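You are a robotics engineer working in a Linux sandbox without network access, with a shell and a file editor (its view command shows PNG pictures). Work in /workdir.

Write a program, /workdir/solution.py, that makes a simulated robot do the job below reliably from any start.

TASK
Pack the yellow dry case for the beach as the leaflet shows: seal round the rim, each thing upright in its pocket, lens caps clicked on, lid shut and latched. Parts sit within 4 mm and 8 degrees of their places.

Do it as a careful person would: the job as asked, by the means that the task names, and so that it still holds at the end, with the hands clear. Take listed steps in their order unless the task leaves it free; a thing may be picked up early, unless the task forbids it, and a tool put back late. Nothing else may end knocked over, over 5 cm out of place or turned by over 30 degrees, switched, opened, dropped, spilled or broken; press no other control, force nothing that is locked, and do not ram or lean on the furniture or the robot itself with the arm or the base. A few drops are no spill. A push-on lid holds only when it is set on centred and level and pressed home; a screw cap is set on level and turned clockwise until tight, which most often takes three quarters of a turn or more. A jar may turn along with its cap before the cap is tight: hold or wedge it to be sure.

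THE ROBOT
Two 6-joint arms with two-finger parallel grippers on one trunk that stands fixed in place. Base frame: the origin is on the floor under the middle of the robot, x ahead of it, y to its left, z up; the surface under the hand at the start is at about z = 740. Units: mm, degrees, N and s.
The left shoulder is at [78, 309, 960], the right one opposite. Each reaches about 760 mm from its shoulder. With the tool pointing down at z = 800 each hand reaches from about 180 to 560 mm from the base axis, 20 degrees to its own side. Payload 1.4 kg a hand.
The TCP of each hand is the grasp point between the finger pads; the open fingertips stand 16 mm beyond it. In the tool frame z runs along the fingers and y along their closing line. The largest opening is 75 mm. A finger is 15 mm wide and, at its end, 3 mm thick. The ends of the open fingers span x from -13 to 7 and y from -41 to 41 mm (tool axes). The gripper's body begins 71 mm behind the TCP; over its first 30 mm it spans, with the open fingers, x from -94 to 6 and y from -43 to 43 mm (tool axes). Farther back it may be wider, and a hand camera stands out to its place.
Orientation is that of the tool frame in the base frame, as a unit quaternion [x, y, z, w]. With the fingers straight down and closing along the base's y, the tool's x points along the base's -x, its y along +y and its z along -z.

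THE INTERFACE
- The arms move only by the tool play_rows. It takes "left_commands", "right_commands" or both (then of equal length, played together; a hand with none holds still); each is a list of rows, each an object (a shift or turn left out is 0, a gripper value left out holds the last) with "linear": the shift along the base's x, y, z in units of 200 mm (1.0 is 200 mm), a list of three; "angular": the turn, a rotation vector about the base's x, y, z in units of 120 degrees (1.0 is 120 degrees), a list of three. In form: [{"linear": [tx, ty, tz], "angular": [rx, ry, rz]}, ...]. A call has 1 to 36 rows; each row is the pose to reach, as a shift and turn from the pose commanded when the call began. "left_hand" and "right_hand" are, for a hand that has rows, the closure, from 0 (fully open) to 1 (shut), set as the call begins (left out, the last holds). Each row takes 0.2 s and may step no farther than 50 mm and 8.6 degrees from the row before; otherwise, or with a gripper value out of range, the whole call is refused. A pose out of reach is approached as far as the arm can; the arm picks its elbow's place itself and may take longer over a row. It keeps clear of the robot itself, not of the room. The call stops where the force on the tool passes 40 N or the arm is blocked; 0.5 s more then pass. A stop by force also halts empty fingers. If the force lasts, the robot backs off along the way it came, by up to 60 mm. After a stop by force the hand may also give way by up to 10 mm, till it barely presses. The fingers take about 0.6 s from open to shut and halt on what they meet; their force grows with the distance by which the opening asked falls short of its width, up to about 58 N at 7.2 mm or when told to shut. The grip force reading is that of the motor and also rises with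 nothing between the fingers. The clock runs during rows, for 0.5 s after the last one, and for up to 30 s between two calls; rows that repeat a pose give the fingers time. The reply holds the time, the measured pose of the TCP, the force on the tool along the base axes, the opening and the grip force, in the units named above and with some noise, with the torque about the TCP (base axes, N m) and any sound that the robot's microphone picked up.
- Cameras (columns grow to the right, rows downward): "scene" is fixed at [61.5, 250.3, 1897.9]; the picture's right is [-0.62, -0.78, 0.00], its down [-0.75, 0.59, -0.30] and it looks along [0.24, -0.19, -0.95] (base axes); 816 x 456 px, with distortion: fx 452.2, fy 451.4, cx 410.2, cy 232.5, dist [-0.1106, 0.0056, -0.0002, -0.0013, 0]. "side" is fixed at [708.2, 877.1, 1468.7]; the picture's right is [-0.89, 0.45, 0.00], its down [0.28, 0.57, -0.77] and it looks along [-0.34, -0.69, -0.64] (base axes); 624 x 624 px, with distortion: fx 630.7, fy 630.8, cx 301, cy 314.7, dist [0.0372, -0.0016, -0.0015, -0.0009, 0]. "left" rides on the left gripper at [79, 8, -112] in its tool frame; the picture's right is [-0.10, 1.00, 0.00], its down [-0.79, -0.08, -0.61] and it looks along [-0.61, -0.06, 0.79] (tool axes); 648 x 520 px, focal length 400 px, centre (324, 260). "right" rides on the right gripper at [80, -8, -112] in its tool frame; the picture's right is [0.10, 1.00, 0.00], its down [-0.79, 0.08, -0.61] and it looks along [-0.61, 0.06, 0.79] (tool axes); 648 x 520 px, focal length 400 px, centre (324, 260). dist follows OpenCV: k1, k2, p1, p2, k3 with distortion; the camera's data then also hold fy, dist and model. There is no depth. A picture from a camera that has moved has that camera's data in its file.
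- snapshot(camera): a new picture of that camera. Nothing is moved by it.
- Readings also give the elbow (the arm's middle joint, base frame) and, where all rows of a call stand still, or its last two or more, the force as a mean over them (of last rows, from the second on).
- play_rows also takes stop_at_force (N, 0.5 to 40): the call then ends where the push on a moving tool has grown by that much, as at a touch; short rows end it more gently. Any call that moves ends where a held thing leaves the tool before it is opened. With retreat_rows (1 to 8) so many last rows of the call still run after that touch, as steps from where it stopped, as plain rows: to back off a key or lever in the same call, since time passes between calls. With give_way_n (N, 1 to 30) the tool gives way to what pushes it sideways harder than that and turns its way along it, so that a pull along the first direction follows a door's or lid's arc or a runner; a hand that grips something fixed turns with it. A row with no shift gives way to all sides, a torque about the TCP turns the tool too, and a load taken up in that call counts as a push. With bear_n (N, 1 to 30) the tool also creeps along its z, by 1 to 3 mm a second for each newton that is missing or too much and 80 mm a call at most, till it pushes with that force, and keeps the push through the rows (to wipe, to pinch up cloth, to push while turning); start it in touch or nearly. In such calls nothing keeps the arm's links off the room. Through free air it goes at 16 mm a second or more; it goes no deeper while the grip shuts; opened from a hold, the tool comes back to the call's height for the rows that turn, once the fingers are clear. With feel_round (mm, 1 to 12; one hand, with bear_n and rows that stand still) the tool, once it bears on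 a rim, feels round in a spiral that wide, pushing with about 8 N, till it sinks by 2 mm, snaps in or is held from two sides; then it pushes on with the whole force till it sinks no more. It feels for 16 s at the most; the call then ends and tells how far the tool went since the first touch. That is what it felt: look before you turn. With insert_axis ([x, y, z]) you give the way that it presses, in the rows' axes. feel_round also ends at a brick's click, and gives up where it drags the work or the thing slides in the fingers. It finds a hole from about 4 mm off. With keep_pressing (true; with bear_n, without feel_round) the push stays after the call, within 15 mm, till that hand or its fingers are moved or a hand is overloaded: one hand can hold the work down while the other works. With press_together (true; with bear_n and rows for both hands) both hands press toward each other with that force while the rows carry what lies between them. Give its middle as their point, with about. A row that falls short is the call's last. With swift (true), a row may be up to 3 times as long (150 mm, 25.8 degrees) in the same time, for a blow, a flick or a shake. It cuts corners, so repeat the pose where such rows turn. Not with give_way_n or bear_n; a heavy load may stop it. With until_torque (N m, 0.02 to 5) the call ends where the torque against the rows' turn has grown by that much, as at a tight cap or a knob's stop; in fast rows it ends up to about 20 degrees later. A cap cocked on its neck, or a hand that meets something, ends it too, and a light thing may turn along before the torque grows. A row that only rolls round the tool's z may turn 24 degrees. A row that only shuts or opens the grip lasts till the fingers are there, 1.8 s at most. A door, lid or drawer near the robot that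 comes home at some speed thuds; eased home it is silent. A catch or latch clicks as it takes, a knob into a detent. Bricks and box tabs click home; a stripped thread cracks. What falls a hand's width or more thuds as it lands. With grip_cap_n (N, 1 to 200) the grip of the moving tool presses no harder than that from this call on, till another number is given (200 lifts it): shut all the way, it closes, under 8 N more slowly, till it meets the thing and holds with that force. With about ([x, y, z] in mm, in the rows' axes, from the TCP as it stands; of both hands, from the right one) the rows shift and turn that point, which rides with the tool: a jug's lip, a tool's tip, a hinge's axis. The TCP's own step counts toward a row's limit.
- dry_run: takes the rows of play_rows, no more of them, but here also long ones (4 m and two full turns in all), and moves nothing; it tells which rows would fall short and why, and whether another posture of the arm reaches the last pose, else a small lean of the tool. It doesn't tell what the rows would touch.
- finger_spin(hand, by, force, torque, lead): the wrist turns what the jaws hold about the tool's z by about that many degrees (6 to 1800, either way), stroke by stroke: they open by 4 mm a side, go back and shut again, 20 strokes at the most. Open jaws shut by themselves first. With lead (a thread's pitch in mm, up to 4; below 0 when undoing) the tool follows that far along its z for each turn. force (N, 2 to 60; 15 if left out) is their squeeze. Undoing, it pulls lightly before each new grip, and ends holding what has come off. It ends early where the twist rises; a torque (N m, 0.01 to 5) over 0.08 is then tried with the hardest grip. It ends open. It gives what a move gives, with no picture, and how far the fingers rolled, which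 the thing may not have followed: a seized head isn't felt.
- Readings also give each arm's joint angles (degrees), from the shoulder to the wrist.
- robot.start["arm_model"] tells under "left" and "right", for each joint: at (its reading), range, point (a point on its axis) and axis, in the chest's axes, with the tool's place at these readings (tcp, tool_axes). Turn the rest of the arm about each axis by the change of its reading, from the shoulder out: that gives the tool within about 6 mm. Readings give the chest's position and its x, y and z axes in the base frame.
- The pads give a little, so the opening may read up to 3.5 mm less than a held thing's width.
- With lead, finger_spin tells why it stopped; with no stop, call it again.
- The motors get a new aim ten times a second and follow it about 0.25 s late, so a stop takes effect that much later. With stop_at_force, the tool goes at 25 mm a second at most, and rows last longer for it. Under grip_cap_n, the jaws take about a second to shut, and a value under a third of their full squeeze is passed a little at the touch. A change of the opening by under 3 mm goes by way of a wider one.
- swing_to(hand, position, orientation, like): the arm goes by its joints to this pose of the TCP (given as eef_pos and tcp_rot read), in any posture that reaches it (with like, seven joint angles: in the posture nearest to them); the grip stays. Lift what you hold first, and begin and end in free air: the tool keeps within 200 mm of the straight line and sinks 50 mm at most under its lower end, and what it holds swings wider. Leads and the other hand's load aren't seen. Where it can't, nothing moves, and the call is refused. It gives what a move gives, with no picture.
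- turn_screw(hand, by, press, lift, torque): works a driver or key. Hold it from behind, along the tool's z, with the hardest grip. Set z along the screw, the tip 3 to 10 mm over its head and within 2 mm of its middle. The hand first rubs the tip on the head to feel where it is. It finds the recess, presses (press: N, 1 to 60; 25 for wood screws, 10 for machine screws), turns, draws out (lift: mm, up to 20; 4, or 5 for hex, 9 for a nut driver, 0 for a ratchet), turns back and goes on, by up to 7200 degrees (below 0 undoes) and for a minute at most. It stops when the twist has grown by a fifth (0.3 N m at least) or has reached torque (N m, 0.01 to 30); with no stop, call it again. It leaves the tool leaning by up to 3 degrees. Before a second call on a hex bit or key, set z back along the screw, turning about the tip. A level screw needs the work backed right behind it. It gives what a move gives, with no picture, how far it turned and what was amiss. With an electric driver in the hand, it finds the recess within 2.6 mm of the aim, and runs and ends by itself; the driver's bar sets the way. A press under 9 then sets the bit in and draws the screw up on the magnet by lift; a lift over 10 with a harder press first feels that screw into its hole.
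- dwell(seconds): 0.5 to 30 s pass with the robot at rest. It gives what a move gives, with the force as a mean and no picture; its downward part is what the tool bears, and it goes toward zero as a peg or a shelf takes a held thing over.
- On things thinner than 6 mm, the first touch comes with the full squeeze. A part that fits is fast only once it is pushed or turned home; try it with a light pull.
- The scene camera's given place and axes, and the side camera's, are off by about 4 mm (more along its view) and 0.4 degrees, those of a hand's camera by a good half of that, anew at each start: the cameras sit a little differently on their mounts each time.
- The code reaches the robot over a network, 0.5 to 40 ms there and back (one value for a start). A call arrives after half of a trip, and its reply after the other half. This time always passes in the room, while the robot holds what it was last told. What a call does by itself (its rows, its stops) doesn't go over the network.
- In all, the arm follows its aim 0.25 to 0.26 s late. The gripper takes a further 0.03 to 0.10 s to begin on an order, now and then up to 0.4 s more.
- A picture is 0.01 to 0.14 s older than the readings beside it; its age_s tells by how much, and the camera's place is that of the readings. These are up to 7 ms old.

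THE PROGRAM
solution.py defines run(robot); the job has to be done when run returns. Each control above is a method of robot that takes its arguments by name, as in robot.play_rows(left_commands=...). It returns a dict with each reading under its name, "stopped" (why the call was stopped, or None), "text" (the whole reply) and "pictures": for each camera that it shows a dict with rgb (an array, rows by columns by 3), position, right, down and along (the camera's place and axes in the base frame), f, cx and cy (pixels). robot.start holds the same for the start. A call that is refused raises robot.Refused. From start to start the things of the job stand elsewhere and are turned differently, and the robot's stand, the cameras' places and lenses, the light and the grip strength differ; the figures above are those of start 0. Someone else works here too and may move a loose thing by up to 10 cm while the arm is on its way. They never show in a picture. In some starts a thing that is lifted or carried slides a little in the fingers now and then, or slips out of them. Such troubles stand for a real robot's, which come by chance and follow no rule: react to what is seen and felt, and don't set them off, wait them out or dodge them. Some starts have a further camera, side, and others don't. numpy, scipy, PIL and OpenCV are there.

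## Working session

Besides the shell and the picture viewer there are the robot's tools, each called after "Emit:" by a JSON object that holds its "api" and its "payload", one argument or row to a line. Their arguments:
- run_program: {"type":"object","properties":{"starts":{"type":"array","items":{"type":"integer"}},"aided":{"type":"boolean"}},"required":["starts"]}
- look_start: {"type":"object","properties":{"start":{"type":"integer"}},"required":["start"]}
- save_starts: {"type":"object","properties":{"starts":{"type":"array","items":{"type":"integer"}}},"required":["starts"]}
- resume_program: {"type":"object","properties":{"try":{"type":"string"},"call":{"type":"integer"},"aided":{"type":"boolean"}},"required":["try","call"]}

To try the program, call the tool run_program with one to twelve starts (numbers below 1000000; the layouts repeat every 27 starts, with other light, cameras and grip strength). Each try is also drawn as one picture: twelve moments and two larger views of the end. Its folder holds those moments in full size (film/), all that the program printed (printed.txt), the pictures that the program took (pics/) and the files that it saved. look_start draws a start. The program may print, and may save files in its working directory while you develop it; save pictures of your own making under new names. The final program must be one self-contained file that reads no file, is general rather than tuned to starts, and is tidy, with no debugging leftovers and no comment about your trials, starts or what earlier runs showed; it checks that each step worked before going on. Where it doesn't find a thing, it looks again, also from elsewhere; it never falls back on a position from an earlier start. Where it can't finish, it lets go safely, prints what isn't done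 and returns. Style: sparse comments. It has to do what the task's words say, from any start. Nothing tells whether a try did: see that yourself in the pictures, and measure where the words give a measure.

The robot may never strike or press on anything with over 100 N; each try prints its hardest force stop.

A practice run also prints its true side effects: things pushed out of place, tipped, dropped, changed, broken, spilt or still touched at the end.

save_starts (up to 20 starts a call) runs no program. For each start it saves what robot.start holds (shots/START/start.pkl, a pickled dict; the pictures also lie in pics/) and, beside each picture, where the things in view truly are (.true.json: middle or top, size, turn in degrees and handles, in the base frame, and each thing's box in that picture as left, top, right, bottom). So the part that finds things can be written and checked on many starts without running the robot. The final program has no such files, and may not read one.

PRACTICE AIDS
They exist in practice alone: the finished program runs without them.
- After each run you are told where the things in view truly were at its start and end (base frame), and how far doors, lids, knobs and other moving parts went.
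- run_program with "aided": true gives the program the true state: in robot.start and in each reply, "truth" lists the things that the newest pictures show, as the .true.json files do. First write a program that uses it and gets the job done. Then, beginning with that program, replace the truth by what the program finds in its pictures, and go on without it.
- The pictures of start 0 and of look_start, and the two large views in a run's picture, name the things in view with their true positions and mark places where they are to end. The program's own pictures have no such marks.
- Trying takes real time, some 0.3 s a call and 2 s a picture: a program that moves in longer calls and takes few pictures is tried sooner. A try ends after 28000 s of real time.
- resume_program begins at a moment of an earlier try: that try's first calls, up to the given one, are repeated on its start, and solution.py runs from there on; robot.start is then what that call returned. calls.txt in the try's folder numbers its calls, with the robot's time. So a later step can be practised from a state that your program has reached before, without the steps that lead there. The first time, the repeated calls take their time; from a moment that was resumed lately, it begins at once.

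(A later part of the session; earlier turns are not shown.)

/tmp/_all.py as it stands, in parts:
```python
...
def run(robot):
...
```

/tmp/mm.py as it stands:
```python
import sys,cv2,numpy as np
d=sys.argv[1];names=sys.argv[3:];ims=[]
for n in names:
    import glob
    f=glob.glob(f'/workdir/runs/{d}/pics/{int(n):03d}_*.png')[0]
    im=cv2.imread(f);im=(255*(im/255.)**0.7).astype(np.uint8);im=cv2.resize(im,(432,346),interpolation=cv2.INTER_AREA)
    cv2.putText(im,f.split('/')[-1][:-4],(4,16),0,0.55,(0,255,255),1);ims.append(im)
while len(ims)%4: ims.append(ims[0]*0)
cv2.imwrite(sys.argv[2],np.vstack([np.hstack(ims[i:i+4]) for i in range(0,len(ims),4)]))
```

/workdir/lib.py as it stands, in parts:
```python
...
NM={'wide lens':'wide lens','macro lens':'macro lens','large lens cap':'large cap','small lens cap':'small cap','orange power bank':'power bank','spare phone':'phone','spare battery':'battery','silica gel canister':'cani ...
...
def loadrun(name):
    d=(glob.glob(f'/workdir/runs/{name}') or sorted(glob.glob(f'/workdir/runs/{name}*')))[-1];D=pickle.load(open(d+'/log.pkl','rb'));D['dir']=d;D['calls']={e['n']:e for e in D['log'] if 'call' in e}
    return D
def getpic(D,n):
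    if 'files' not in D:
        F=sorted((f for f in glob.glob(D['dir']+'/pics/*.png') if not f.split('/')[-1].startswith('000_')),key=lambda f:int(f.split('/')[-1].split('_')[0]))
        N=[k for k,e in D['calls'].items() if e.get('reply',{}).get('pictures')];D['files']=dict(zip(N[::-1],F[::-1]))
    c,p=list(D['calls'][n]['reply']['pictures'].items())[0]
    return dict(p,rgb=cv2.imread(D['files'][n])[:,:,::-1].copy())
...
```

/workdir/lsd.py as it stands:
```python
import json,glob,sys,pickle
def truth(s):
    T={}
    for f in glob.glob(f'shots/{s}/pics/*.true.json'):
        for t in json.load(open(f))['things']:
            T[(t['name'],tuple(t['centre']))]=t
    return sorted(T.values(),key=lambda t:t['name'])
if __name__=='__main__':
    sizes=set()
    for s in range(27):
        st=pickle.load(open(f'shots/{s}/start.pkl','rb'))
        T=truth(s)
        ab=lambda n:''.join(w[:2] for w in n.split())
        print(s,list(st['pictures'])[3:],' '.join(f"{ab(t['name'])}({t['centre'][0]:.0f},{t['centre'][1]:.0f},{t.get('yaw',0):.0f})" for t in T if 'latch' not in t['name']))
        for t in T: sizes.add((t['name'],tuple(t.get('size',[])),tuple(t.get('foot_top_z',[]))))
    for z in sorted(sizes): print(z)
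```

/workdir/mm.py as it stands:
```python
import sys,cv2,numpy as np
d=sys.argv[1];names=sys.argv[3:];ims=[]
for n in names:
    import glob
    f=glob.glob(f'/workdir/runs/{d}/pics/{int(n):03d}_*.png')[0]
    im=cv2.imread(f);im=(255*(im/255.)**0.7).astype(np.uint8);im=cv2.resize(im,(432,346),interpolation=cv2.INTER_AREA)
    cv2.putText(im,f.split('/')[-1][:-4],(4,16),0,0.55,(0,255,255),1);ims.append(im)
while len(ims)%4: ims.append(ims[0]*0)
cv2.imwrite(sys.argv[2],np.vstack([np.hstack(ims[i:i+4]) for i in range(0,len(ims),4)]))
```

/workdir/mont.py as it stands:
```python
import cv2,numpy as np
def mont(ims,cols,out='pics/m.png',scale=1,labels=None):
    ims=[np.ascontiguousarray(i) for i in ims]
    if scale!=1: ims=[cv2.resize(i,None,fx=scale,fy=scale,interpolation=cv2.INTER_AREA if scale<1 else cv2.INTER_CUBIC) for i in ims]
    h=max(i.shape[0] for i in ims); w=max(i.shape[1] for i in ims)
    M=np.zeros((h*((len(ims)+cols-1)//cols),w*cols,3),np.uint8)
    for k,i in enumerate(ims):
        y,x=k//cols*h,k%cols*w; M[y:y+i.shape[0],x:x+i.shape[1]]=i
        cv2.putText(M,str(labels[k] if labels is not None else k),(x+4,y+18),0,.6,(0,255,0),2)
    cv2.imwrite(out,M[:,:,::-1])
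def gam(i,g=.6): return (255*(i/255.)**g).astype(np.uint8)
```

```bash
cd /workdir; for d in runs/041*; do echo "== $d"; awk '/ plan /{nm=$3 ($4~/hand/?"":$4)} /FAULT/{printf "\n  %s %s %s/%s:",$1,nm,$3,$4} /SETBACK/&&!/left the tool/{sub(/.*why=/,"");printf " [%s]",substr($0,1,45)} / fallen /{printf " F"} / plan /{printf " p"}' $d/o.txt | sed 's/\( p\)\{3,\}/ p../g'; echo; done | cut -c1-420; for s in 1024 1027 1029; do ls runs/041_start$s/pics | grep png | tail -16 | tr '\n' ' '; echo; done
echo REAL; for d in runs/0[123]* runs/040*; do grep -q FAULT $d/o.txt 2>/dev/null || awk -v d=$d '/ plan /{nm=$3 ($4~/hand/?"":$4)} /TEXT.*left the tool/{print d,nm}' $d/o.txt 2>/dev/null; done | sed 's/runs.//;s/name=//' | tr '\n' ';'
```

```text
== runs/041_start1023
 p..
  107 name=widelens k=7/of=17: F p p [the macro lens is not where it was] p..
  325 name=battery k=11/of=12: F p..
  478 name=cardreader k=6/of=21: F p..
== runs/041_start1024
 p
  88 name=seal k=9/of=22: F [the seal is not to be found]
== runs/041_start1025
 p p
  106 name=widelens k=13/of=25: F p..
  358 name=battery k=14/of=30: F p.. [the card needs another grasp] p
  535 name=card k=3/of=12: F p..
== runs/041_start1026
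 p..
  132 name=largecap k=18/of=20: F p..
  288 name=battery k=8/of=16: F p p
  339 name=battery k=6/of=12: F p..
== runs/041_start1027
 p
  109 name=seal k=23/of=33: F [the seal is not to be found]
== runs/041_start1028
 p p
  91 name=widelens k=15/of=26: F p..
  331 name=battery k=1/of=16: F F p.. [the card reader is not in the fingers] F p p
  493 name=card k=2/of=11: F p..
== runs/041_start1029
 p.. [the small cap needs another grasp] p [the small cap needs another grasp] p p F p p
  274 name=phone k=5/of=9: F p..
  479 name=card k=4/of=13: F p [the card is not where it was] F p [the card is not where it was] F p p [the card is not where it was] F [no plan] F [no plan] F [no hand can bring the card to its place]
== runs/041_start1030
 p..
  186 name=smallcap k=1/of=18: p..
  264 name=phone k=5/of=15: F p [the phone is not in the fingers] F p [the phone is not where it was] F p [the phone is not where it was] F p [the phone is not where it was] F p [the phone is not in the fingers] F p [the phone is not in the fingers] F p [the phone is not in the fingers] F p [the phone is not where it was] F p [the phone is not where it was] F p [the phone is not in the fingers] F F F F F F p p
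  547 name=battery k=2/of=13: F p..
  if name=latch is/not:
== runs/041_start1031
 p..
  109 name=macrolens k=1/of=20: p..
  287 name=battery k=13/of=21: F F F p..
  380 name=canister k=4/of=16: F p..
== runs/041_start1033
 p p [the wide lens is not where it was] F p p
  131 name=macrolens k=7/of=18: p..
  253 name=powerbank k=0/of=20: p..
  337 name=battery k=21/of=28: F p..
== runs/041_start1034
 p..
  171 name=largecap k=11/of=17: F p..
  330 name=battery k=5/of=18: F p..
  524 name=card k=7/of=12: F p..
== runs/041_start1035
 p
  52 name=seal k=30/of=32: [a move of the left arm was refused: row 1 ste] p..
  176 name=largecap k=5/of=12: p..
  521 name=card k=16/of=18: F p..
097_left.png 099_scene.png 102_left.png 109_left.png 118_scene.png 120_left.png 123_left.png 125_left.png 127_left.png 130_left.png 132_scene.png 134_left.png 137_left.png 139_left.png 143_right.png 146_left.png 
118_right.png 121_scene.png 124_left.png 133_left.png 142_scene.png 144_right.png 146_right.png 150_left.png 152_left.png 156_right.png 159_left.png 162_left.png 164_scene.png 166_left.png 168_left.png 171_left.png 
619_scene.png 622_right.png 624_right.png 627_scene.png 630_right.png 632_right.png 635_scene.png 638_right.png 641_scene.png 644_right.png 646_right.png 649_scene.png 652_right.png 655_scene.png 658_right.png 660_right.png 
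REAL
015_start2 macrolens;015_start2 powerbank;016_start1 lid;019_start21 lid;024_start6 battery;027_start22 macrolens;027_start23 powerbank;027_start24 card;028_start23 widelens;035_start59 macrolens;035_start59 phone;036_start164 seal;036_start176 seal;040_start1015 powerbank;
```

```bash
cd /workdir && python3 - 041_start1024 /tmp/a.png 118 120 123 125 < mm.py; python3 - 041_start1027 /tmp/b.png 142 144 146 150 < mm.py; ls runs/041_start1029/pics | grep png | tail -36 | head -20 | tr '\n' ' '; grep -A60 "FAULT k=4" runs/041_start1029/o.txt | grep "card" | cut -c1-170 | head -24; python3 -c "
import cv2,numpy as np
cv2.imwrite('/tmp/a.png',np.vstack([cv2.imread('/tmp/a.png'),cv2.imread('/tmp/b.png')]))"
```

```text
552_right.png 555_scene.png 558_right.png 560_right.png 563_scene.png 566_right.png 568_scene.png 571_right.png 573_right.png 576_scene.png 579_right.png 581_right.png 585_scene.png 588_left.png 597_left.png 599_left.png 602_left.png 612_left.png 614_scene.png 617_right.png 490 spot name=card radius=37.8 merit=0
490 guess name=card merits=[120.1 118.2 117.8 110.8 110.5]
492 spot name=card radius=0 merit=1.25 q=0.59/15
492 spot name=card radius=0 merit=0.92 q=0.39/47
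492 fallen name=card merits=[236.8 244.4 238.3 240.2 234. ] at=[557.1 -97.5 759.6] up=[-1. 0.3 0.1] bedded=False
495 plan name=card hand=right cost=8.0 passes=1 tilt=135
498 spot name=card radius=0 merit=0.98 q=0.49/18
498 SETBACK why=the card is not where it was
511 spot name=card radius=125 merit=1.08 q=0.32/18
511 guess name=card merits=[121.9 121.6 119.3 116.3 115. 103.3]
513 fallen name=card merits=[235.8 228. 222.8 249.6 196.9 239.3] at=[559.5 -95.8 758.3] up=[-1. 0.1 0. ] bedded=False
516 plan name=card hand=right cost=9.2 passes=1 tilt=135
519 spot name=card radius=0 merit=0.84 q=0.33/23
519 SETBACK why=the card is not where it was
532 spot name=card radius=125 merit=1.01 q=0.25/28
532 guess name=card merits=[120.6 120.4 117.1 115.7 115. ]
534 fallen name=card merits=[248.1 167.9 273.2 242.1 254.5] at=[562.9 -96.6 756. ] up=[-1. 0.3 -0. ] bedded=False
537 plan name=card hand=left cost=17.8 passes=0 tilt=35
540 spot name=card q=0.69/21
549 held name=card kept=0.81 slid=0.83 d=[-1.5 -0. -0.4 0. -0. 0.1] wide=[-1.4 -0.5 -0.8] q=0.82/33
551 held name=card kept=0.87 slid=0.87 d=[-1.5 -0. -0.4 0.1 -0. 0. ] wide=[-1.4 -0.6 0.8] q=0.79/66
554 held name=card kept=0.97 slid=0.98 d=[-1.4 -0.1 -0.4 -0. -0. 0. ] wide=[-1. -1.2 -0.3] q=0.70/99
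564 inspect name=card qs=[96.3 83. 78.3] high=0.4 q=0.96/20
566 plan name=card hand=right cost=19.1 passes=3 tilt=90
```

View /tmp/a.png

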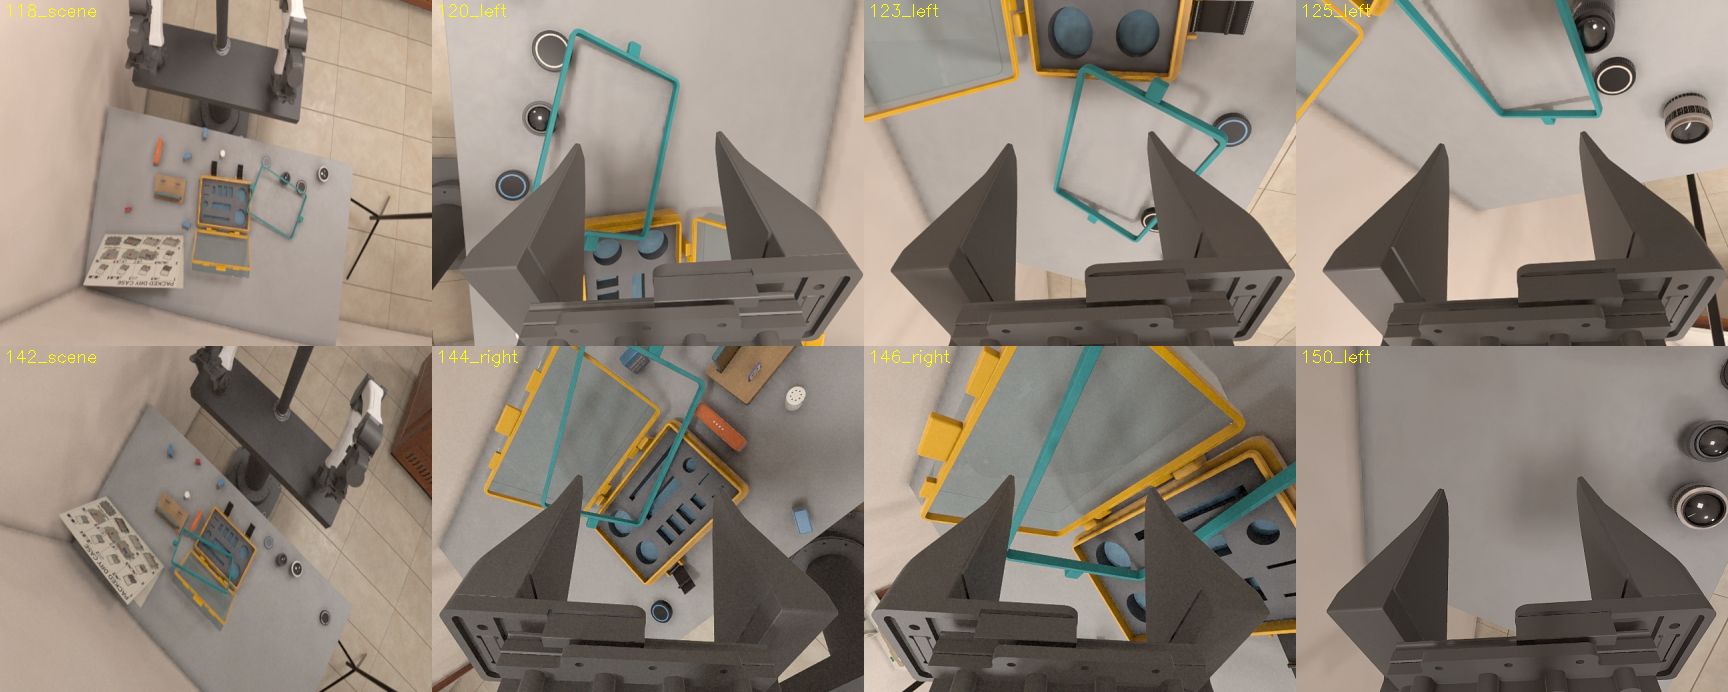

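```bash
cd /workdir && export OMP_NUM_THREADS=1; cat > fz.py <<'E'
from lib import *
ims=[]
for arg in sys.argv[1:]:
    run,name,lo,hi,*show=arg.split(',');D=loadrun(run.replace('_','_start'))
    for e in D['log']:
        if not int(lo)<=e['n']<=int(hi): continue
        if e.get('tag')=='fallen':
            tr=[(np.round(x['centre']),round(x.get('tilt',0))) for x in D['calls'][e['n']]['reply'].get('truth',[]) if NM.get(x['name'])==name]
            print(e['n'],'fallen',round(max(e['merits'])),e['at'].round(),e['up'].round(1),e['bedded'],'TRUE',*[f'{a} {b}' for a,b in tr])
        if e.get('tag') in('SETBACK','changes','plan'): print('   ',e['n'],e.get('why',e.get('at',e.get('cost'))))
    for n in show:
        im=gam(getpic(D,int(n))['rgb'],.7).copy();m=[e for e in D['log'] if e['n']==int(n) and e.get('marks') and e['tag']!='case']
        for u in (m[-1]['marks'][0][0] if m else []): cv2.circle(im,tuple(u.round().astype(int)),1,(0,255,0),-1)
        im=cv2.resize(im[:400,74:574],(430,344),interpolation=cv2.INTER_AREA);cv2.putText(im,n,(4,16),0,.6,(255,255,0));ims.append(im)
while len(ims)%4: ims.append(ims[0]*0)
if ims: cv2.imwrite('/tmp/a.png',np.vstack([np.hstack(ims[i:i+4]) for i in range(0,len(ims),4)])[:,:,::-1])
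E
python3 - 041_1029,card,480,613 041_1030,phone,264,500 < fz.py | cut -c1-150 | head -90
```

```text
    482 the left arm was stopped on its way: the held thing left the tool
    487 [[560.0, -104.0], [536.0, 40.0]]
492 fallen 244 [557. -97. 760.] [-1.   0.3  0.1] False TRUE [536.  44. 741.] 90 [ 487. -160.  762.] 4
    495 8.0
    498 the card is not where it was
    500 [[200.0, -544.0]]
    508 []
513 fallen 250 [560. -96. 758.] [-1.   0.1  0. ] False TRUE [536.  44. 741.] 90 [ 487. -160.  762.] 4
    516 9.2
    519 the card is not where it was
    521 [[200.0, -540.0]]
    529 []
534 fallen 273 [563. -97. 756.] [-1.   0.3 -0. ] False TRUE [536.  44. 741.] 90 [ 487. -160.  762.] 4
    537 17.8
    566 19.1
    569 the card is not where it was
    571 [[200.0, -528.0]]
    579 []
584 fallen 246 [545. -75. 752.] [-1.   0.2  0. ] False TRUE [536.  44. 741.] 90 [612. 126. 779.] 4
    584 no plan
    587 []
    593 []
598 fallen 250 [545. -76. 750.] [-1.   0.2  0. ] False TRUE [536.  44. 741.] 90 [612. 126. 779.] 4
    598 no plan
    601 []
    607 []
612 fallen 249 [546. -75. 749.] [-1.   0.2  0.1] False TRUE [536.  44. 741.] 90 [612. 126. 779.] 4
    612 no hand can bring the card to its place
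    267 the right arm was stopped on its way: the held thing left the tool
    272 [[568.0, -112.0]]
277 fallen 257 [ 563. -164.  771.] [-0.  -0.1  1. ] False TRUE [560. -51. 785.] 11
    280 11.5
    288 the phone is not in the fingers
    293 []
298 fallen 258 [ 563. -169.  777.] [-0.1 -0.1  1. ] False TRUE [560. -51. 785.] 11
    301 14.0
    304 the phone is not where it was
    306 []
    312 []
317 fallen 253 [ 564. -161.  778.] [ 0.1 -0.1  1. ] False TRUE [560. -51. 785.] 11
    320 16.3
    323 the phone is not where it was
    325 []
    331 []
336 fallen 254 [ 565. -163.  781.] [ 0.1 -0.1  1. ] False TRUE [560. -51. 785.] 11
    339 16.3
    341 the phone is not where it was
    343 []
    349 []
354 fallen 258 [ 564. -163.  782.] [-0.  -0.1  1. ] False TRUE [560. -51. 785.] 11
    357 18.0
    365 the phone is not in the fingers
    370 []
375 fallen 245 [ 565. -162.  781.] [-0.  -0.1  1. ] False TRUE [560. -51. 785.] 11
    378 17.9
    385 the phone is not in the fingers
    390 []
395 fallen 260 [ 564. -168.  779.] [-0.  -0.1  1. ] False TRUE [560. -51. 785.] 11
    398 19.9
    406 the phone is not in the fingers
    411 []
416 fallen 259 [ 565. -164.  784.] [-0.1 -0.1  1. ] False TRUE [560. -51. 785.] 11
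    419 21.2
    421 the phone is not where it was
    423 []
    429 []
434 fallen 251 [ 562. -164.  785.] [-0.  -0.1  1. ] False TRUE [560. -51. 785.] 11
    437 21.0
    440 the phone is not where it was
    442 []
    448 []
453 fallen 243 [ 563. -163.  783.] [ 0.  -0.1  1. ] False TRUE [560. -51. 785.] 11
    456 21.8
    464 the phone is not in the fingers
    469 []
474 fallen 184 [ 571. -168.  763.] [0.  0.1 1. ] False TRUE [560. -51. 785.] 11
485 fallen 113 [ 312. -509.  753.] [ 0. -0.  1.] False TRUE [560. -51. 785.] 11
489 fallen 138 [ 556. -175.  817.] [ 0. -0. -1.] False TRUE [560. -51. 785.] 11
495 fallen 85 [ 749. -372.  755.] [0. 0. 1.] False TRUE [560. -51. 785.] 11
500 fallen 169 [575. 114. 773.] [-0.  -1.  -0.2] False TRUE [560. -51. 785.] 11
```

```bash
cd /workdir && ls && wc -l src/*.py && cat src/f_world.py
```

```text
__pycache__
armerr.py
b5.py
b6.py
bench.py
bshow.py
cal.py
case.pkl
casedim.py
cmds.py
dev
dims.py
dm.py
ed.py
faces.py
fb.py
fc.py
fd.py
fd.sh
fe.py
fe.sh
feas.py
ff.py
ff2.py
ff3.py
final.py
fitcase.py
fl.py
fl1.py
fl2.py
fs.py
fv.py
fz.py
g.sh
hf.py
idb.py
ih.py
ih2.py
ih3.py
ins.py
jam.py
jam2.py
je.py
kal.py
kal2.py
kb.py
lag.py
lay.py
lib.py
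lib6.py
lsd.py
lt.py
m.py
mk.py
mk2.py
mkw.py
mm.py
mont.py
ov.py
pics
pm.py
rc.py
res.py
rt.py
runs
se.py
shots
sk.py
sk2.py
sk3.py
sl.py
solution.py
sq.py
src
src_v1
src_v10
src_v11
src_v2
src_v3
src_v4
src_v5
src_v6
src_v7
src_v8
src_v9
start0
sv.py
sv0.txt
sv1.txt
t.py
t2.py
tj.py
tp.py
tr.py
tt.py
wl.py
   139 src/a_geom.py
   156 src/b_shapes.py
   157 src/c_plan.py
   496 src/d_vision.py
   204 src/e_arm.py
   644 src/f_world.py
   327 src/g_grasp.py
   528 src/h_pack.py
   198 src/i_close.py
  2849 total


# ---------------------------------------------------------------- what is where

@lru_cache
def rim_points(name):
    a, b, height = SHAPES[name].size / (2, 2, 1)
    if name == "seal":
        rims = [rectangle_edges((0, 0), (136, 93), 0, GREY, 12, 0), rectangle_edges((0, 0), (a, 8), 0, GREY, 400, 0)]
    elif SHAPES[name].is_round:
        rims = [circle_edges((0, 0), a, z, GREY, 12) for z in (0, height)]
    else:
        rims = [rectangle_edges((0, 0), (a, b), z, GREY, min(12, 2 * a), 0) for z in (0, height)]
    return np.vstack(rims)[:, :3]


class Thing:
    def __init__(self, name, T):
        self.name, self.T, self.shape = name, T, SHAPES[name]
        self.is_sure, self.may_be_upended, self.failed_grips, self.origin = T is not None, False, [], np.zeros(2)

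    @property
    def centre(self):
        return apply(self.T, (0, 0, self.shape.height / 2))

    @property
    def foot(self):
        return np.r_[self.centre[:2], self.balls(self.T)[:, 2].min()]

    def is_alike(self, T, U):
        return norm(Thing(self.name, T).centre - Thing(self.name, U).centre) < 10 and T[:3, 2] @ U[:3, 2] > 0.97

    def misgivings(self, poses):
        """A cost for tool poses that are turned much like one that failed."""
        return sum(2 * np.exp(3 * ((poses * T)[..., :3, :3].sum((-1, -2)) - 3)) for T in self.failed_grips)

    def solids(self, margin=0.0):
        if self.name == "seal":
            return [Solid(self.T @ shift(*at), (-a, -b, 0), (a, b, 12), margin=margin) for a, b, at in SEAL_BARS]
        a, b, height = self.shape.size / (2, 2, 1)
        return [Solid(self.T, (-a, -b, 0), (a, b, height), self.shape.is_round, margin)]

    def balls(self, T):
        """Points on the thing's edges if it stood at T, as balls."""
        points = apply(T, rim_points(self.name))
        return np.c_[points, np.zeros(len(points))]


def lid_solids(T):
    return [Solid(T, (-134, -91, LID_TOP - 4), (134, 91, LID_TOP)), Solid(T, (-22, -111, 48), (22, -90, 56)),
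            *[Solid(T @ shift(side * LATCH_X), (-15, -101, 48), (15, -90, 54)) for side in (-1, 1)],
            *[Solid(T @ shift(*at), (1 - a, 1 - b, 47), (a - 1, b - 1, LID_TOP - 2)) for a, b, at in SEAL_BARS[:4]]]


def latch_solids(T):
    return [Solid(T, (-15, -8, 0), (15, -2, 56)), Solid(T, (-15, -8, 0), (15, 5, 40))]


def tray_solids(T):
    (a, b), (c, d) = LIP, LIP_OUTER
    solids = [Solid(T, (-BODY[0], -BODY[1], 0), (*BODY, FOAM_Z)), Solid(T, (-100, 96, 20), (100, 108, 54))]
    for S in (T, T @ rot(2, 180)):
        solids += [Solid(S, (a, -d, 0), (c, d, LIP_Z)), Solid(S, (-c, b, 0), (c, d, LIP_Z))]
    return solids + [Solid(T @ shift(side * LATCH_X), (-22, -108, 12), (22, -94, 30)) for side in (-1, 1)]


def fine_grain(view, thing):
    return min(max(thing.shape.size.max() / 36, norm(thing.centre - view.eye) / 220), 4)


class World:
    """Keeps the places of everything, and calibrates the arms by what they see."""

    def __init__(self, robot):
        self.robot, self.state = robot, dict(robot.start)
        self.arms = [Arm(robot, hand, self.state) for hand in HANDS]
        self.case = self.leaflet = self.scene = None
        self.scene_error = np.eye(4)
        self.loose, self.filled = [], []
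        self.lid, self.latches = LID_OPEN, {-1: LATCH_OPEN, 1: LATCH_OPEN}
        self.wall_y, self.front_x, self.stand_leeway = -520.0, 150, 36
        self.covariance = np.diag(np.square(ERROR_SPREAD * 2 + [7, 7, 0.6]))

    # ---- obstacles

    def other(self, arm):
        return self.arms[arm is self.arms[0]]

    def packed(self):
        return [Thing(name, self.case @ shift(x, y, z)) for name, x, y, z in self.filled]

    def room_solids(self):
        base = np.eye(4)
        solids = [Solid(base, (-999, -1500, 0), (1500, 1500, TABLE_Z)),
                  Solid(base, (-200, -420, 793), (161, 420, 853), margin=4), Solid(base, (-70, -40, 0), (10, 40, 1400)),
                  Solid(base, (-999, -1500, 0), (1500, self.wall_y, 1400))]
        if self.leaflet is not None:
            solids.append(Solid(self.leaflet @ LEAFLET_LEAN, (-212, 0, 0), (212, 4, 298), margin=10))
        return solids

    def case_solids(self, lid=True, latches=(-1, 1)):
        if self.case is None:
            return []
        solids = tray_solids(self.case) + [s for thing in self.packed() for s in thing.solids()]
        solids += [s for side in latches for s in latch_solids(self.case @ latch_frame(side, self.latches[side]))]
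        return solids + lid_solids(self.case @ lid_frame(self.lid)) * lid

    def fixtures(self, but=(), **parts):
        """Everything that stands about, except the given things."""
        return self.room_solids() + self.case_solids(**parts) + [
            s for thing in self.loose if thing not in but for s in thing.solids(1.5 * (thing.name != "stand"))]

    def solids(self, arm=None, but=(), **parts):
        """The same with the other arm."""
        return self.fixtures(but, **parts) + [
            s for a in self.arms if a is not arm for s in a.solids(a.pose)]

    def shelves(self):
        """The bodies of the case and the stand, each with the height and colour of its top."""
        stands = [(t.solids()[0], TABLE_Z + t.shape.height, WOOD) for t in self.loose if t.name == "stand"]
        return [(tray_solids(self.case)[0], TABLE_Z + FOAM_Z, FOAM)] + stands

    def surface(self, point):
        """Height and colour of what is under a point."""
        below = np.r_[point[:2], TABLE_Z + 9]
        return next((top for body, *top in self.shelves() if body.distance(below) < 0), (TABLE_Z, GREY))

    def ground(self, thing):
        return GREY if thing.shape.is_large else self.surface(thing.centre)[1]

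    def above_shelves(self, solids):
        return [s for s in solids if all(s.distance(body.T[:3, 3]) > -8.5 for body, _, _ in self.shelves())]

    def sunk(self, thing):
        """How deep the thing's foot stands in a slot or pocket."""
        return 0 if thing.shape.is_large else max(self.surface(thing.centre)[0] - max(thing.foot[2], TABLE_Z), 0)

    def stands_free(self, thing):
        return thing.foot[2] < TABLE_Z + 6 and lean_of(thing.T) < 20 and not self.sunk(thing)

    def riders(self, stand):
        return [t for t in self.loose if stand.name == "stand" and t is not stand and self.surface(t.centre)[1] == WOOD]

    def bedded(self, name, T, most=5):
        """The pose laid flat on what is under it; None if that is too much of a change."""
        thing, up = Thing(name, T), T[2, :3]
        up = up * ((1, 1, 0) if thing.shape.is_round and abs(up[2]) < 0.7 else abs(up) == abs(up).max())
        thing.T = exp6(np.r_[thing.centre, np.cross(T[:3, :3] @ up, UP) / RAD]) @ shift(*-thing.centre) @ T
        B = shift(z=(TABLE_Z if thing.shape.is_large else self.surface(thing.centre)[0]) - thing.foot[2]) @ thing.T
        return B if abs(thing.balls(B) - thing.balls(T)).max() < most else None

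    def screens(self, arm=None, but=()):
        """What blocks the view; the lid is clear."""
        return self.solids(arm, but, lid=False)[1:]

    # ---- calibration

    def correct(self, arm, view, fit):
        """Kalman update of the joint errors and the case's place. Gives the case's pose as this view shows it."""
        seen = arm.mount @ inv(view.T) @ fit.T
        x = prior = np.r_[self.arms[0].errors, self.arms[1].errors, self.case[:2, 3], yaw_of(self.case)]
        own = slice(0, 12) if arm is self.arms[0] else slice(12, 24)

        def misfit(x):
            return log6(inv(flat(*x[24:])) @ arm.true(view.read, x[own]) @ seen)

        noise = 3 * fit.covariance + np.diag(np.square([1.1, 1.1, 0.9, 0.2, 0.2, 0.2]))
        P = self.covariance + np.diag(np.square(([0.015] * 6 + [0] * 6) * 2 + [0.15, 0.15, 0.05]))
        for k in range(3):
            r = misfit(x)
            H = np.array([misfit(x + 0.01 * e) - r for e in np.eye(len(x))]).T * 100
            if k == 0 and r @ np.linalg.solve(H @ P @ H.T + noise, r) > 45:
                NOTE("case moved", r=r)
                P += np.diag(np.square([0] * 24 + [50, 50, 20]))
            K = P @ H.T @ inv(H @ P @ H.T + noise)
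            x = prior - K @ (r + H @ (prior - x))
        self.covariance = P - K @ H @ P
        self.arms[0].errors, self.arms[1].errors, self.case = x[:12], x[12:24], flat(*x[24:])
        view.T = arm.true(view.read) @ arm.mount
        return arm.true(view.read) @ seen

    def fit_case(self, view, extra=(), but=(), doubt=1.0):
        """Edge fit of the case, widening the search if need be; None if it is not seen."""
        things = self.loose + self.packed() * bool(self.lid)
        screens = [s for thing in things if thing not in but for s in thing.solids()] + list(extra)
        source = case_source(view, self.filled, screens + self.room_solids()[1:2], not self.lid)
        spread = np.array([1.5, 1.5, 1.2, 0.3, 0.3, 0.5])
        fit = Fit([source], self.case, spread * doubt)
        if fit.quality < 0.62:
            turns = rot(2, yaw_of(self.case) + np.arange(-24, 25, 3))
            starts = [self.case]
            for _, T in search(view, CASE, self.case[:2, 3], 125, turns, 4, screens)[:1]:
                # Either the case has shifted, or the camera points another way than is read.
                a, b = (apply(C, (0, 0, FOAM_Z)) - view.eye for C in (self.case, T))
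                swivel = exp6(np.r_[0, 0, 0, np.cross(a, b) / (a @ b) / RAD]) @ rot(2, yaw_of(inv(self.case) @ T))
                starts += [T, shift(*view.eye) @ swivel @ shift(*-view.eye) @ self.case][:2 if doubt > 3 else 1]
            wide = [Fit([source], T, spread * [3, 3, doubt, doubt, doubt, 3]) for T in starts]
            fit = max([fit] + [f for f in wide if f.count > 70], key=lambda f: f.quality + 0.08 * (f is fit))
        NOTE("case", fit=fit, d=log6(inv(self.case) @ fit.T))
        return fit if fit.quality > 0.5 and fit.count > 30 else None

    def follow_case(self, arm, view, thing):
        """If the thing is at the case, sets the view so that it shows the case just where it is reckoned to be."""
        if self.shelves()[0][0].distance(thing.centre) < 60:
            fit = self.fit_case(view, but=[thing], doubt=1.5)
            if fit:
                seen = self.correct(arm, view, fit)
                view.T = self.case @ inv(seen) @ view.T

    def view_case(self, point, arm=None):
        """Takes a fresh fix of the case, looking at a point of it. Gives the view and the case's pose in it."""
        views = []
        for distance in (270, 310, 350):
            arm, view = self.look_at(apply(self.case, point), distance, (), views, arm)
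            views.append(view)
            fit = self.fit_case(view, doubt=1.5)
            if fit:
                return view, self.correct(arm, view, fit)
        raise Setback("the %s case is not to be seen" % ("open" if self.lid else "shut"))

    def calibrate(self, arm):
        """Looks at the case from postures that differ as much as possible."""
        if not arm.fit_mount(arm.view_of(self.robot.start["pictures"][arm.hand])):
            arm.fit_mount(arm.look())
        used, good = [], 0
        while good < 5:
            if len(used) == 10:
                raise Setback("the %s camera does not find the case" % arm.hand)
            distance, room = ((340, 50), (290, 40), (250, 30))[min(good, 2)]
            poses = self.vantages(arm, apply(self.case, (0, 0, FOAM_Z)), (distance, distance + 60), room)
            q = ik(arm.base, poses) * [3, 2, 2, 1.5, 1.5, 1]
            k = norm(q[:, None] - used, axis=2).min(1).argmax() if used else 0
            used.append(q[k])
            arm.travel(poses[k], self.solids(arm), 75, pace=40 if good else 18)
            view = arm.look()
            fit = self.fit_case(view, doubt=(6, 3.5, 2.5, 2, 2)[good])
            if fit:
                self.correct(arm, view, fit)
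                good += 1

    # ---- looking

    def vantages(self, arm, point, distances, room=20, but=(), steepest=42):
        """Clear poses whose camera looks at the point, the most downward views first."""
        eye, ray = arm.mount[:3, 3], arm.mount[:3, :3] @ (0, -0.28, 0.96)
        away = point - arm.base[:3, 3]
        heading = np.arctan2(away[1], away[0]) / RAD
        yaw, lean, side = np.mgrid[-100:101:20, -15:61:7.5, -20:21:20].reshape(3, -1)
        turns = rot(2, heading) @ rot(1, -lean) @ rot(0, side) @ rot(2, yaw) @ rot(1, 180)
        poses = np.vstack([shift(*point) @ turns @ shift(*-(eye + d * ray)) for d in distances])
        slant = np.arccos(-poses[:, 2, :3] @ ray) / RAD
        keep = (arm.slack(poses) > 7) & (slant < steepest)
        poses = poses[keep][np.argsort(slant[keep] + 0.12 * abs(ik(arm.base, poses[keep])[:, 5]))]
        poses = poses[arm.room(poses, 75, self.solids(arm), enough=room + 1.0) > room]
        eyes = (poses @ arm.mount)[:, :3, 3]
        walls = [solid_planes(s, 6) for s in self.solids(arm, but)[1:] if s.distance(point) > 12]
        open_view = ~hidden(eyes, point, walls)
        if not open_view.any() and steepest < 60:
            return self.vantages(arm, point, [*distances, max(distances) + 80], room, but, steepest + 10)
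        if not len(poses):
            raise Setback("nowhere to look from")
        return poses[open_view] if open_view.any() else poses

    def park(self, arm, turn=0):
        if norm(gap(arm.pose, arm.park_pose(turn))) > 25:
            arm.travel(arm.park_pose(turn), self.solids(arm))

    def make_way(self, arm, T):
        """Turns the other arm away if it is near where this one is to work."""
        other = self.other(arm)
        if arm.room(T, 75, other.solids(other.pose), enough=80.0)[0] < 80:
            self.park(other, PARK_TURNS[-1])

    def view_scene(self, rank=0):
        """A picture from above, with the arms where they hide least (or second least, and so on)."""
        x, y = np.mgrid[200:720:25, -450:700:25].reshape(2, -1)
        eye = np.array(self.robot.start["pictures"]["scene"]["position"])
        for arm in self.arms:
            def cover(turn):
                bodies = [solid_planes(s) for s in arm.solids(arm.park_pose(turn))]
< truncated lines 388-506 >
...is fits[0]))
        NOTE("spot", name=thing.name, fit=fit)
        return fit.T if fit.quality > 0.35 else None

    def likeness(self, view, thing, screens):
        """How much the picture looks like the thing, just where it is."""
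        shape, foot = thing.shape, thing.foot
        found = search(view, shape, foot[:2], 3, [shift(*-foot) @ thing.T], fine_grain(view, thing), screens, foot[2],
                       self.ground(thing), by_edges=True)
        return found[0][0] if found else 0.2

    def guesses(self, view, thing, radius, screens):
        """Poses for a thing that may lie any way up on the table, the stand or the case, the best first."""
        shape, point, grain = thing.shape, thing.centre, fine_grain(view, thing)
        found = []
        for z, ground in [(TABLE_Z, GREY)] + [top for body, *top in self.shelves() if body.distance(point) < radius]:
            above = screens if z == TABLE_Z else self.above_shelves(screens)
            for rest in shape.tumbles(30):
                turns, lies_flat = turns_for(shape, grain, rest), abs(rest[2, :3]).max() > 0.99
                for score, T in search(view, shape, point[:2], radius, turns, grain, above, z, ground, by_edges=True):
                    if T[0, 3] > self.front_x and self.surface(Thing(thing.name, T).centre)[0] == z:
                        found.append((score + 0.08 * lies_flat, T))
        return [T for _, T in sorted(found, key=lambda f: -f[0])[:10]]

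    def weigh(self, view, thing, T, screens, eye, depth):
        """Refines a guessed pose, most freely along the ray from the eye; gives its merit and the new pose."""
        guess = Thing(thing.name, T)
        ray = guess.centre - eye
        heading, slant = np.arctan2(ray[1], ray[0]) / RAD, np.arccos(ray[2] / norm(ray)) / RAD
        pivot = shift(*guess.centre) @ rot(2, heading) @ rot(1, slant)
        spread = np.r_[2.3, 2.3, depth, np.full(3, min(400 / thing.shape.size[0], 6))]
        screens = screens if self.surface(guess.centre)[0] == TABLE_Z else self.above_shelves(screens)
        fit = self.fit_thing(view, thing, T, screens, spread, pivot)
        fitted = Thing(thing.name, fit.T)
        merit = self.likeness(view, fitted, screens) + fit.quality * min(fit.count / 30, 1)
        points = (thing.balls(fit.T)[:, :3] + fitted.centre) / 2
        borrowed = 0.3 * hidden(1.3 * points - 0.3 * view.eye, view.eye, map(solid_planes, self.twins(thing))).mean()
        borrowed += self.is_twin(thing, fit.T) + 1.5 * max(self.shows_through(view, fitted) - 0.5, 0)
        return merit - self.oddness(thing, fit.T) - borrowed, fit.T

    def spot_fallen(self, view, thing, radius, arm, hints=()):
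        """Merit and pose of the best match for a thing that may lie anyhow, tested and ranged by a second view."""
        def is_hinted(T):
            return any(thing.is_alike(T, hint) for hint in hints)

        screens = [s for s in self.screens(arm, [thing]) if s.distance(thing.centre) < radius + 330]
        poses = self.guesses(view, thing, radius, screens)
        poses += [T for T in hints if norm(T[:2, 3] - thing.centre[:2]) < radius]
        firsts = sorted((self.weigh(view, thing, T, screens, view.eye, 5) for T in poses), key=lambda f: -f[0])
        firsts = [(merit, T) for k, (merit, T) in enumerate(firsts) if merit > 0.8 and (k < 5 or is_hinted(T))]
        NOTE("guess", name=thing.name, merits=np.array([100 * f[0] for f in firsts]))
        if not firsts:
            return 0, None
        second = self.look_at(Thing(thing.name, firsts[0][1]).centre, 250, [thing], [view], arm)[1]
        self.follow_case(arm, second, thing)
        both = [(first + merit + 0.3 * is_hinted(T), T) for first, guess in firsts
                for merit, T in [self.weigh(second, thing, guess, screens, view.eye, 10)]]
        merit, T = max(both, key=lambda f: f[0])
        laid = self.bedded(thing.name, T, 18)
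        if laid is not None and not is_hinted(T):
            leaning, _ = self.match(second, Thing(thing.name, T), 0, screens)
            lying, laid = self.match(second, Thing(thing.name, laid), 0, screens)
            if lying > max(leaning - 0.15, 1):
                ray, laid_ray = (Thing(thing.name, U).centre - view.eye for U in (T, laid))
                T = laid if norm(np.cross(ray, laid_ray)) < 7 * norm(ray) else T
        bedded = self.bedded(thing.name, T)
        NOTE("fallen", name=thing.name, merits=np.array([100 * f[0] for f in both]), at=Thing(thing.name, T).centre, up=T[2, :3], bedded=bedded is not None)
        return merit, T if bedded is None else bedded

    def oddness(self, thing, T):
        """What speaks against a pose: it leans, stands on its head, hangs in the air, or runs into something solid."""
        hollows = [Thing(name, self.case @ shift(x, y, z)) for name, x, y, z in set(POCKETS) - set(self.filled)]
        hollows += [Thing(name, self.find("stand").T @ shift(x, y, STAND_FLOOR_Z)) for name, x, y in STAND_SLOTS]
        balls, solids = thing.balls(T), self.fixtures([thing])
        outside = clearance(balls[:, None], [hollow.solids()[0] for hollow in hollows]) > 4
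        room = clearance(balls[:, None], solids)
        misfit = max(room.min() - 6, -room[outside].min(initial=0) - 6, 0)
        leans = outside.all() and self.bedded(thing.name, T) is None
        return min(misfit / 20, 0.4) + 0.15 * leans + 0.1 * (T[2, 2] < -0.5)

    def is_vacant(self, thing, T):
        """Whether the thing could stand at T without running into another."""
        but = [t for t in self.loose if t is thing or not t.is_sure] + self.riders(thing)
        balls = thing.balls(T)
        if thing.name != "seal":
            plan = np.vstack([balls, balls.mean(0)]) * (1, 1, 0, 0)
            balls = np.vstack([plan + (0, 0, TABLE_Z + z, 0) for z in (7, min(thing.shape.height, 35))])
        return T[0, 3] > self.front_x and clearance(balls[None], self.fixtures(but, lid=False)[4:])[0] > -5

    def find(self, name):
        return next((thing for thing in self.loose if thing.name == name), None)

    def put(self, thing, T):
        """Takes note of a new pose; what stands in the stand goes with it."""
        for rider in self.riders(thing):
            rider.T = T @ inv(thing.T) @ rider.T
        thing.T, thing.is_sure = T, True
        self.wall_y = min(self.wall_y, T[1, 3] - 235)

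    def check_others(self, view, arm, but=None):
        """Follows the things that stand in plain view, in case one has been moved."""
        for thing in self.loose:
            ray = thing.centre - view.eye
            if thing is but or not self.stands_free(thing) or norm(ray) > 480 or ray[2] > -0.5 * norm(ray):
                continue
            screens = self.screens(arm, [thing] + self.riders(thing))
            if view.sees(thing.balls(thing.T)[:, :3] + UP, screens).mean() > 0.8:
                for radius in (0, 115) if thing.is_sure else (25,):
                    T = self.spot(view, thing, radius, arm)
                    if T is not None:
                        self.put(thing, flat(*T[:2, 3], yaw_of(T)))
                        break

    def look_at(self, point, distance, but=(), earlier=(), arm=None):
        """A picture of the point from another side than the earlier ones; a thing is looked at aslant."""
        arm = arm or min(self.arms, key=lambda a: norm(point - a.base[:3, 3]))
        self.park(self.other(arm))
        poses = self.vantages(arm, point, (distance, distance + 50), but=but)
        eyes = (poses @ arm.mount)[:, :2, 3]
        apart = np.minimum(0.6 * distance, 2 * norm(eyes - point[:2], axis=1) + distance * (not but))
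        for view in earlier:
            apart = np.minimum(apart, norm(eyes - view.eye[:2], axis=1))
        arm.travel(poses[apart.argmax()], self.solids(arm), 75)
        return arm, arm.look()

    def leads(self, view, thing):
        """Likely upright poses of the thing anywhere on the table in the scene picture."""
        shape, grain = thing.shape, 5 if thing.shape.is_large else 3.2
        screens = self.screens(but=[t for t in self.loose if t is thing or not t.is_sure] + self.riders(thing))
        found = sweep(view, shape, (self.front_x, -560), (860, 920), 370, turns_for(shape, grain), grain, screens)
        return [f for f in found[:10] if self.is_vacant(thing, f[1])]

    def changes(self, thing):
        """Places where the scene picture has changed by about the thing's size, the likeliest first."""
        before, now = self.scene, self.view_scene()
        old, new = (cv2.GaussianBlur(view.tones, (0, 0), 0.8) for view in (before, now))
        change = np.maximum(new - cv2.dilate(old, None), cv2.erode(old, None) - new).max(2)
        x, y = np.mgrid[self.front_x - 20:900:4, -620:960:4]
        points = np.dstack([x, y, TABLE_Z + 15 + 0 * x])
        for body, z, _ in self.shelves():
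            points[body.distance(points) < 0, 2] = z + 12
        seen = now.sees(points.reshape(-1, 3), self.solids()[len(self.fixtures()):]).reshape(x.shape)
        change = np.clip(View.sample(change, now.project(points)) / 0.12 - 0.5, 0, 1) * seen
        change = cv2.GaussianBlur(change, (0, 0), thing.shape.size.max() / 10)
        peaks = (change >= cv2.dilate(change, np.ones((15, 15)))) & (change > max(0.25 * change.max(), 0.02))
        odds = change[peaks] / (1 + 3 * (norm(points[peaks, :2] - thing.origin, axis=1) < 15))
        NOTE("changes", at=points[peaks][np.argsort(-odds)[:4], :2].tolist(), odds=np.sort(100 * odds)[::-1][:4])
        return points[peaks][np.argsort(-odds)[:3]]

    def blind_spots(self, count):
        """Middles of the largest patches near the things that the scene camera does not see."""
        x, y = np.mgrid[self.front_x + 40:760:20, -500:850:20].reshape(2, -1)
        points = np.c_[x, y, TABLE_Z + 8 + 0 * x]
        points = points[clearance(np.c_[points, 0 * x][:, None], self.fixtures()[1:]) > 20]
        points = points[~self.scene.sees(points, self.screens())]
        weight = np.full(len(points), 0.02) + sum(np.exp(-norm(points - t.centre, axis=1) / 100) for t in self.loose)
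        near, spots = norm(points[:, None] - points, axis=2) < 110, []
        while len(spots) < count and weight.any():
            k = (near @ weight).argmax()
            spots.append(points[k])
            weight[near[k]] = 0
        return spots

    def likely_places(self, thing):
        """Points to look for a thing at, each with a radius: where the scene camera suggests, then everywhere."""
        last = [] if thing.T is None else [(thing.centre, 125)]
        if thing.is_sure:
            changes = [(point, 25 + 0.4 * thing.shape.size.max()) for point in self.changes(thing)]
            yield from changes + last + changes + [(apply(self.case, (0, 0, FOAM_Z)), 140)]
        yield from ((T[:3, 3], 70) for score, T in self.leads(self.view_scene(), thing)[:4] if score > 0.55)
        yield from last + [(point, 130) for point in self.blind_spots(3)]
        yield from ((T[:3, 3], 70) for _, T in self.leads(self.view_scene(-1), thing)[:3])
        yield from (((x, y, TABLE_Z), 130) for x in range(self.front_x + 90, 760, 190) for y in range(-420, 800, 200))

    def sight(self, thing, hints):
        """Looks about for a convincing match, or else takes the best doubtful one; gives pose, view and arm."""
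        views, doubtful, stands = [], [], thing.name == "stand" or not thing.is_sure
        for point, radius in self.likely_places(thing):
            thing.T = flat(*point[:2], 0, max(point[2] - thing.shape.height / 2, TABLE_Z))
            with suppress(Setback):
                arm, view = self.look_at(thing.centre, 400 if thing.name == "seal" else 290, [thing], views)
                views.append(view)
                self.follow_case(arm, view, thing)
                T = self.spot(view, thing, radius, arm, 1.3 if stands else 1.6)
                if T is None and not stands:
                    merit, T = self.spot_fallen(view, thing, radius, arm, hints)
                    doubtful += [(merit, T, view, arm)] * bool(merit > 1.8)
                    T = T if merit > 2.2 else self.spot(view, thing, radius, arm, 1.3)
                if T is not None:
                    return T, view, arm
        if not doubtful:
            raise Setback("the %s is not to be found" % thing.name)
        return max(doubtful, key=lambda d: d[0])[1:]

    def seek(self, thing, hints=()):
        """Finds a thing that is not where it was thought to be; the hints are poses that it may well have."""
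        riders = [(rider, inv(thing.T) @ rider.T) for rider in self.riders(thing)]
        self.loose = [t for t in self.loose if t not in dict(riders)]
        T, view, arm = self.sight(thing, hints)
        self.put(thing, T)
        thing.may_be_upended |= lean_of(T) > 40
        for rider, seat in riders:
            rider.T = T @ seat
            self.loose.append(rider)
        self.check_others(view, arm, thing)

    def place_roughly(self):
        """Shares out the scene picture's best matches among the things; gives those that got none."""
        names = ["stand"] + [place[0] for place in PLACES if SHAPES[place[0]].turn != 360]
        found = sorted(((score + (name in names[:2]), name, T) for name in set(names)
                        for score, T in self.leads(self.scene, Thing(name, None))), key=lambda f: -f[0])
        for _, name, T in found:
            if name in names and self.is_vacant(Thing(name, T), T):
                names.remove(name)
                self.loose.append(Thing(name, T))
        return [Thing(name, None) for name in names]

    def survey(self):
        self.find_furniture()
        unplaced, before = self.place_roughly(), self.case
        for arm in self.arms:
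            self.park(self.other(arm))
            self.calibrate(arm)
        self.scene_error = self.case @ inv(before)
        if self.leaflet is not None:
            self.leaflet = self.scene_error @ self.leaflet
        for thing in self.loose:
            thing.T, thing.is_sure = self.scene_error @ thing.T, False
        doubtful = sorted(self.loose, key=lambda t: (t.name != "stand", t.T[1, 3]))
        for thing in doubtful:
            if not thing.is_sure:
                arm, view = self.look_at(thing.centre, 400 if thing.name == "seal" else 330, [thing])
                T = self.spot(view, thing, 25, arm)
                if T is not None:
                    self.put(thing, flat(*T[:2, 3], yaw_of(T)))
                    self.fill_stand(thing)
                self.check_others(view, arm, thing)
        self.loose = [thing for thing in self.loose if thing.is_sure]
        for thing in [t for t in doubtful if not t.is_sure] + unplaced:
            self.seek(thing)
            self.loose.append(thing)
            self.fill_stand(thing)

    def fill_stand(self, thing):
        if thing.name == "stand":
            self.loose += [Thing(name, thing.T @ shift(x, y, STAND_FLOOR_Z)) for name, x, y in STAND_SLOTS]
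```

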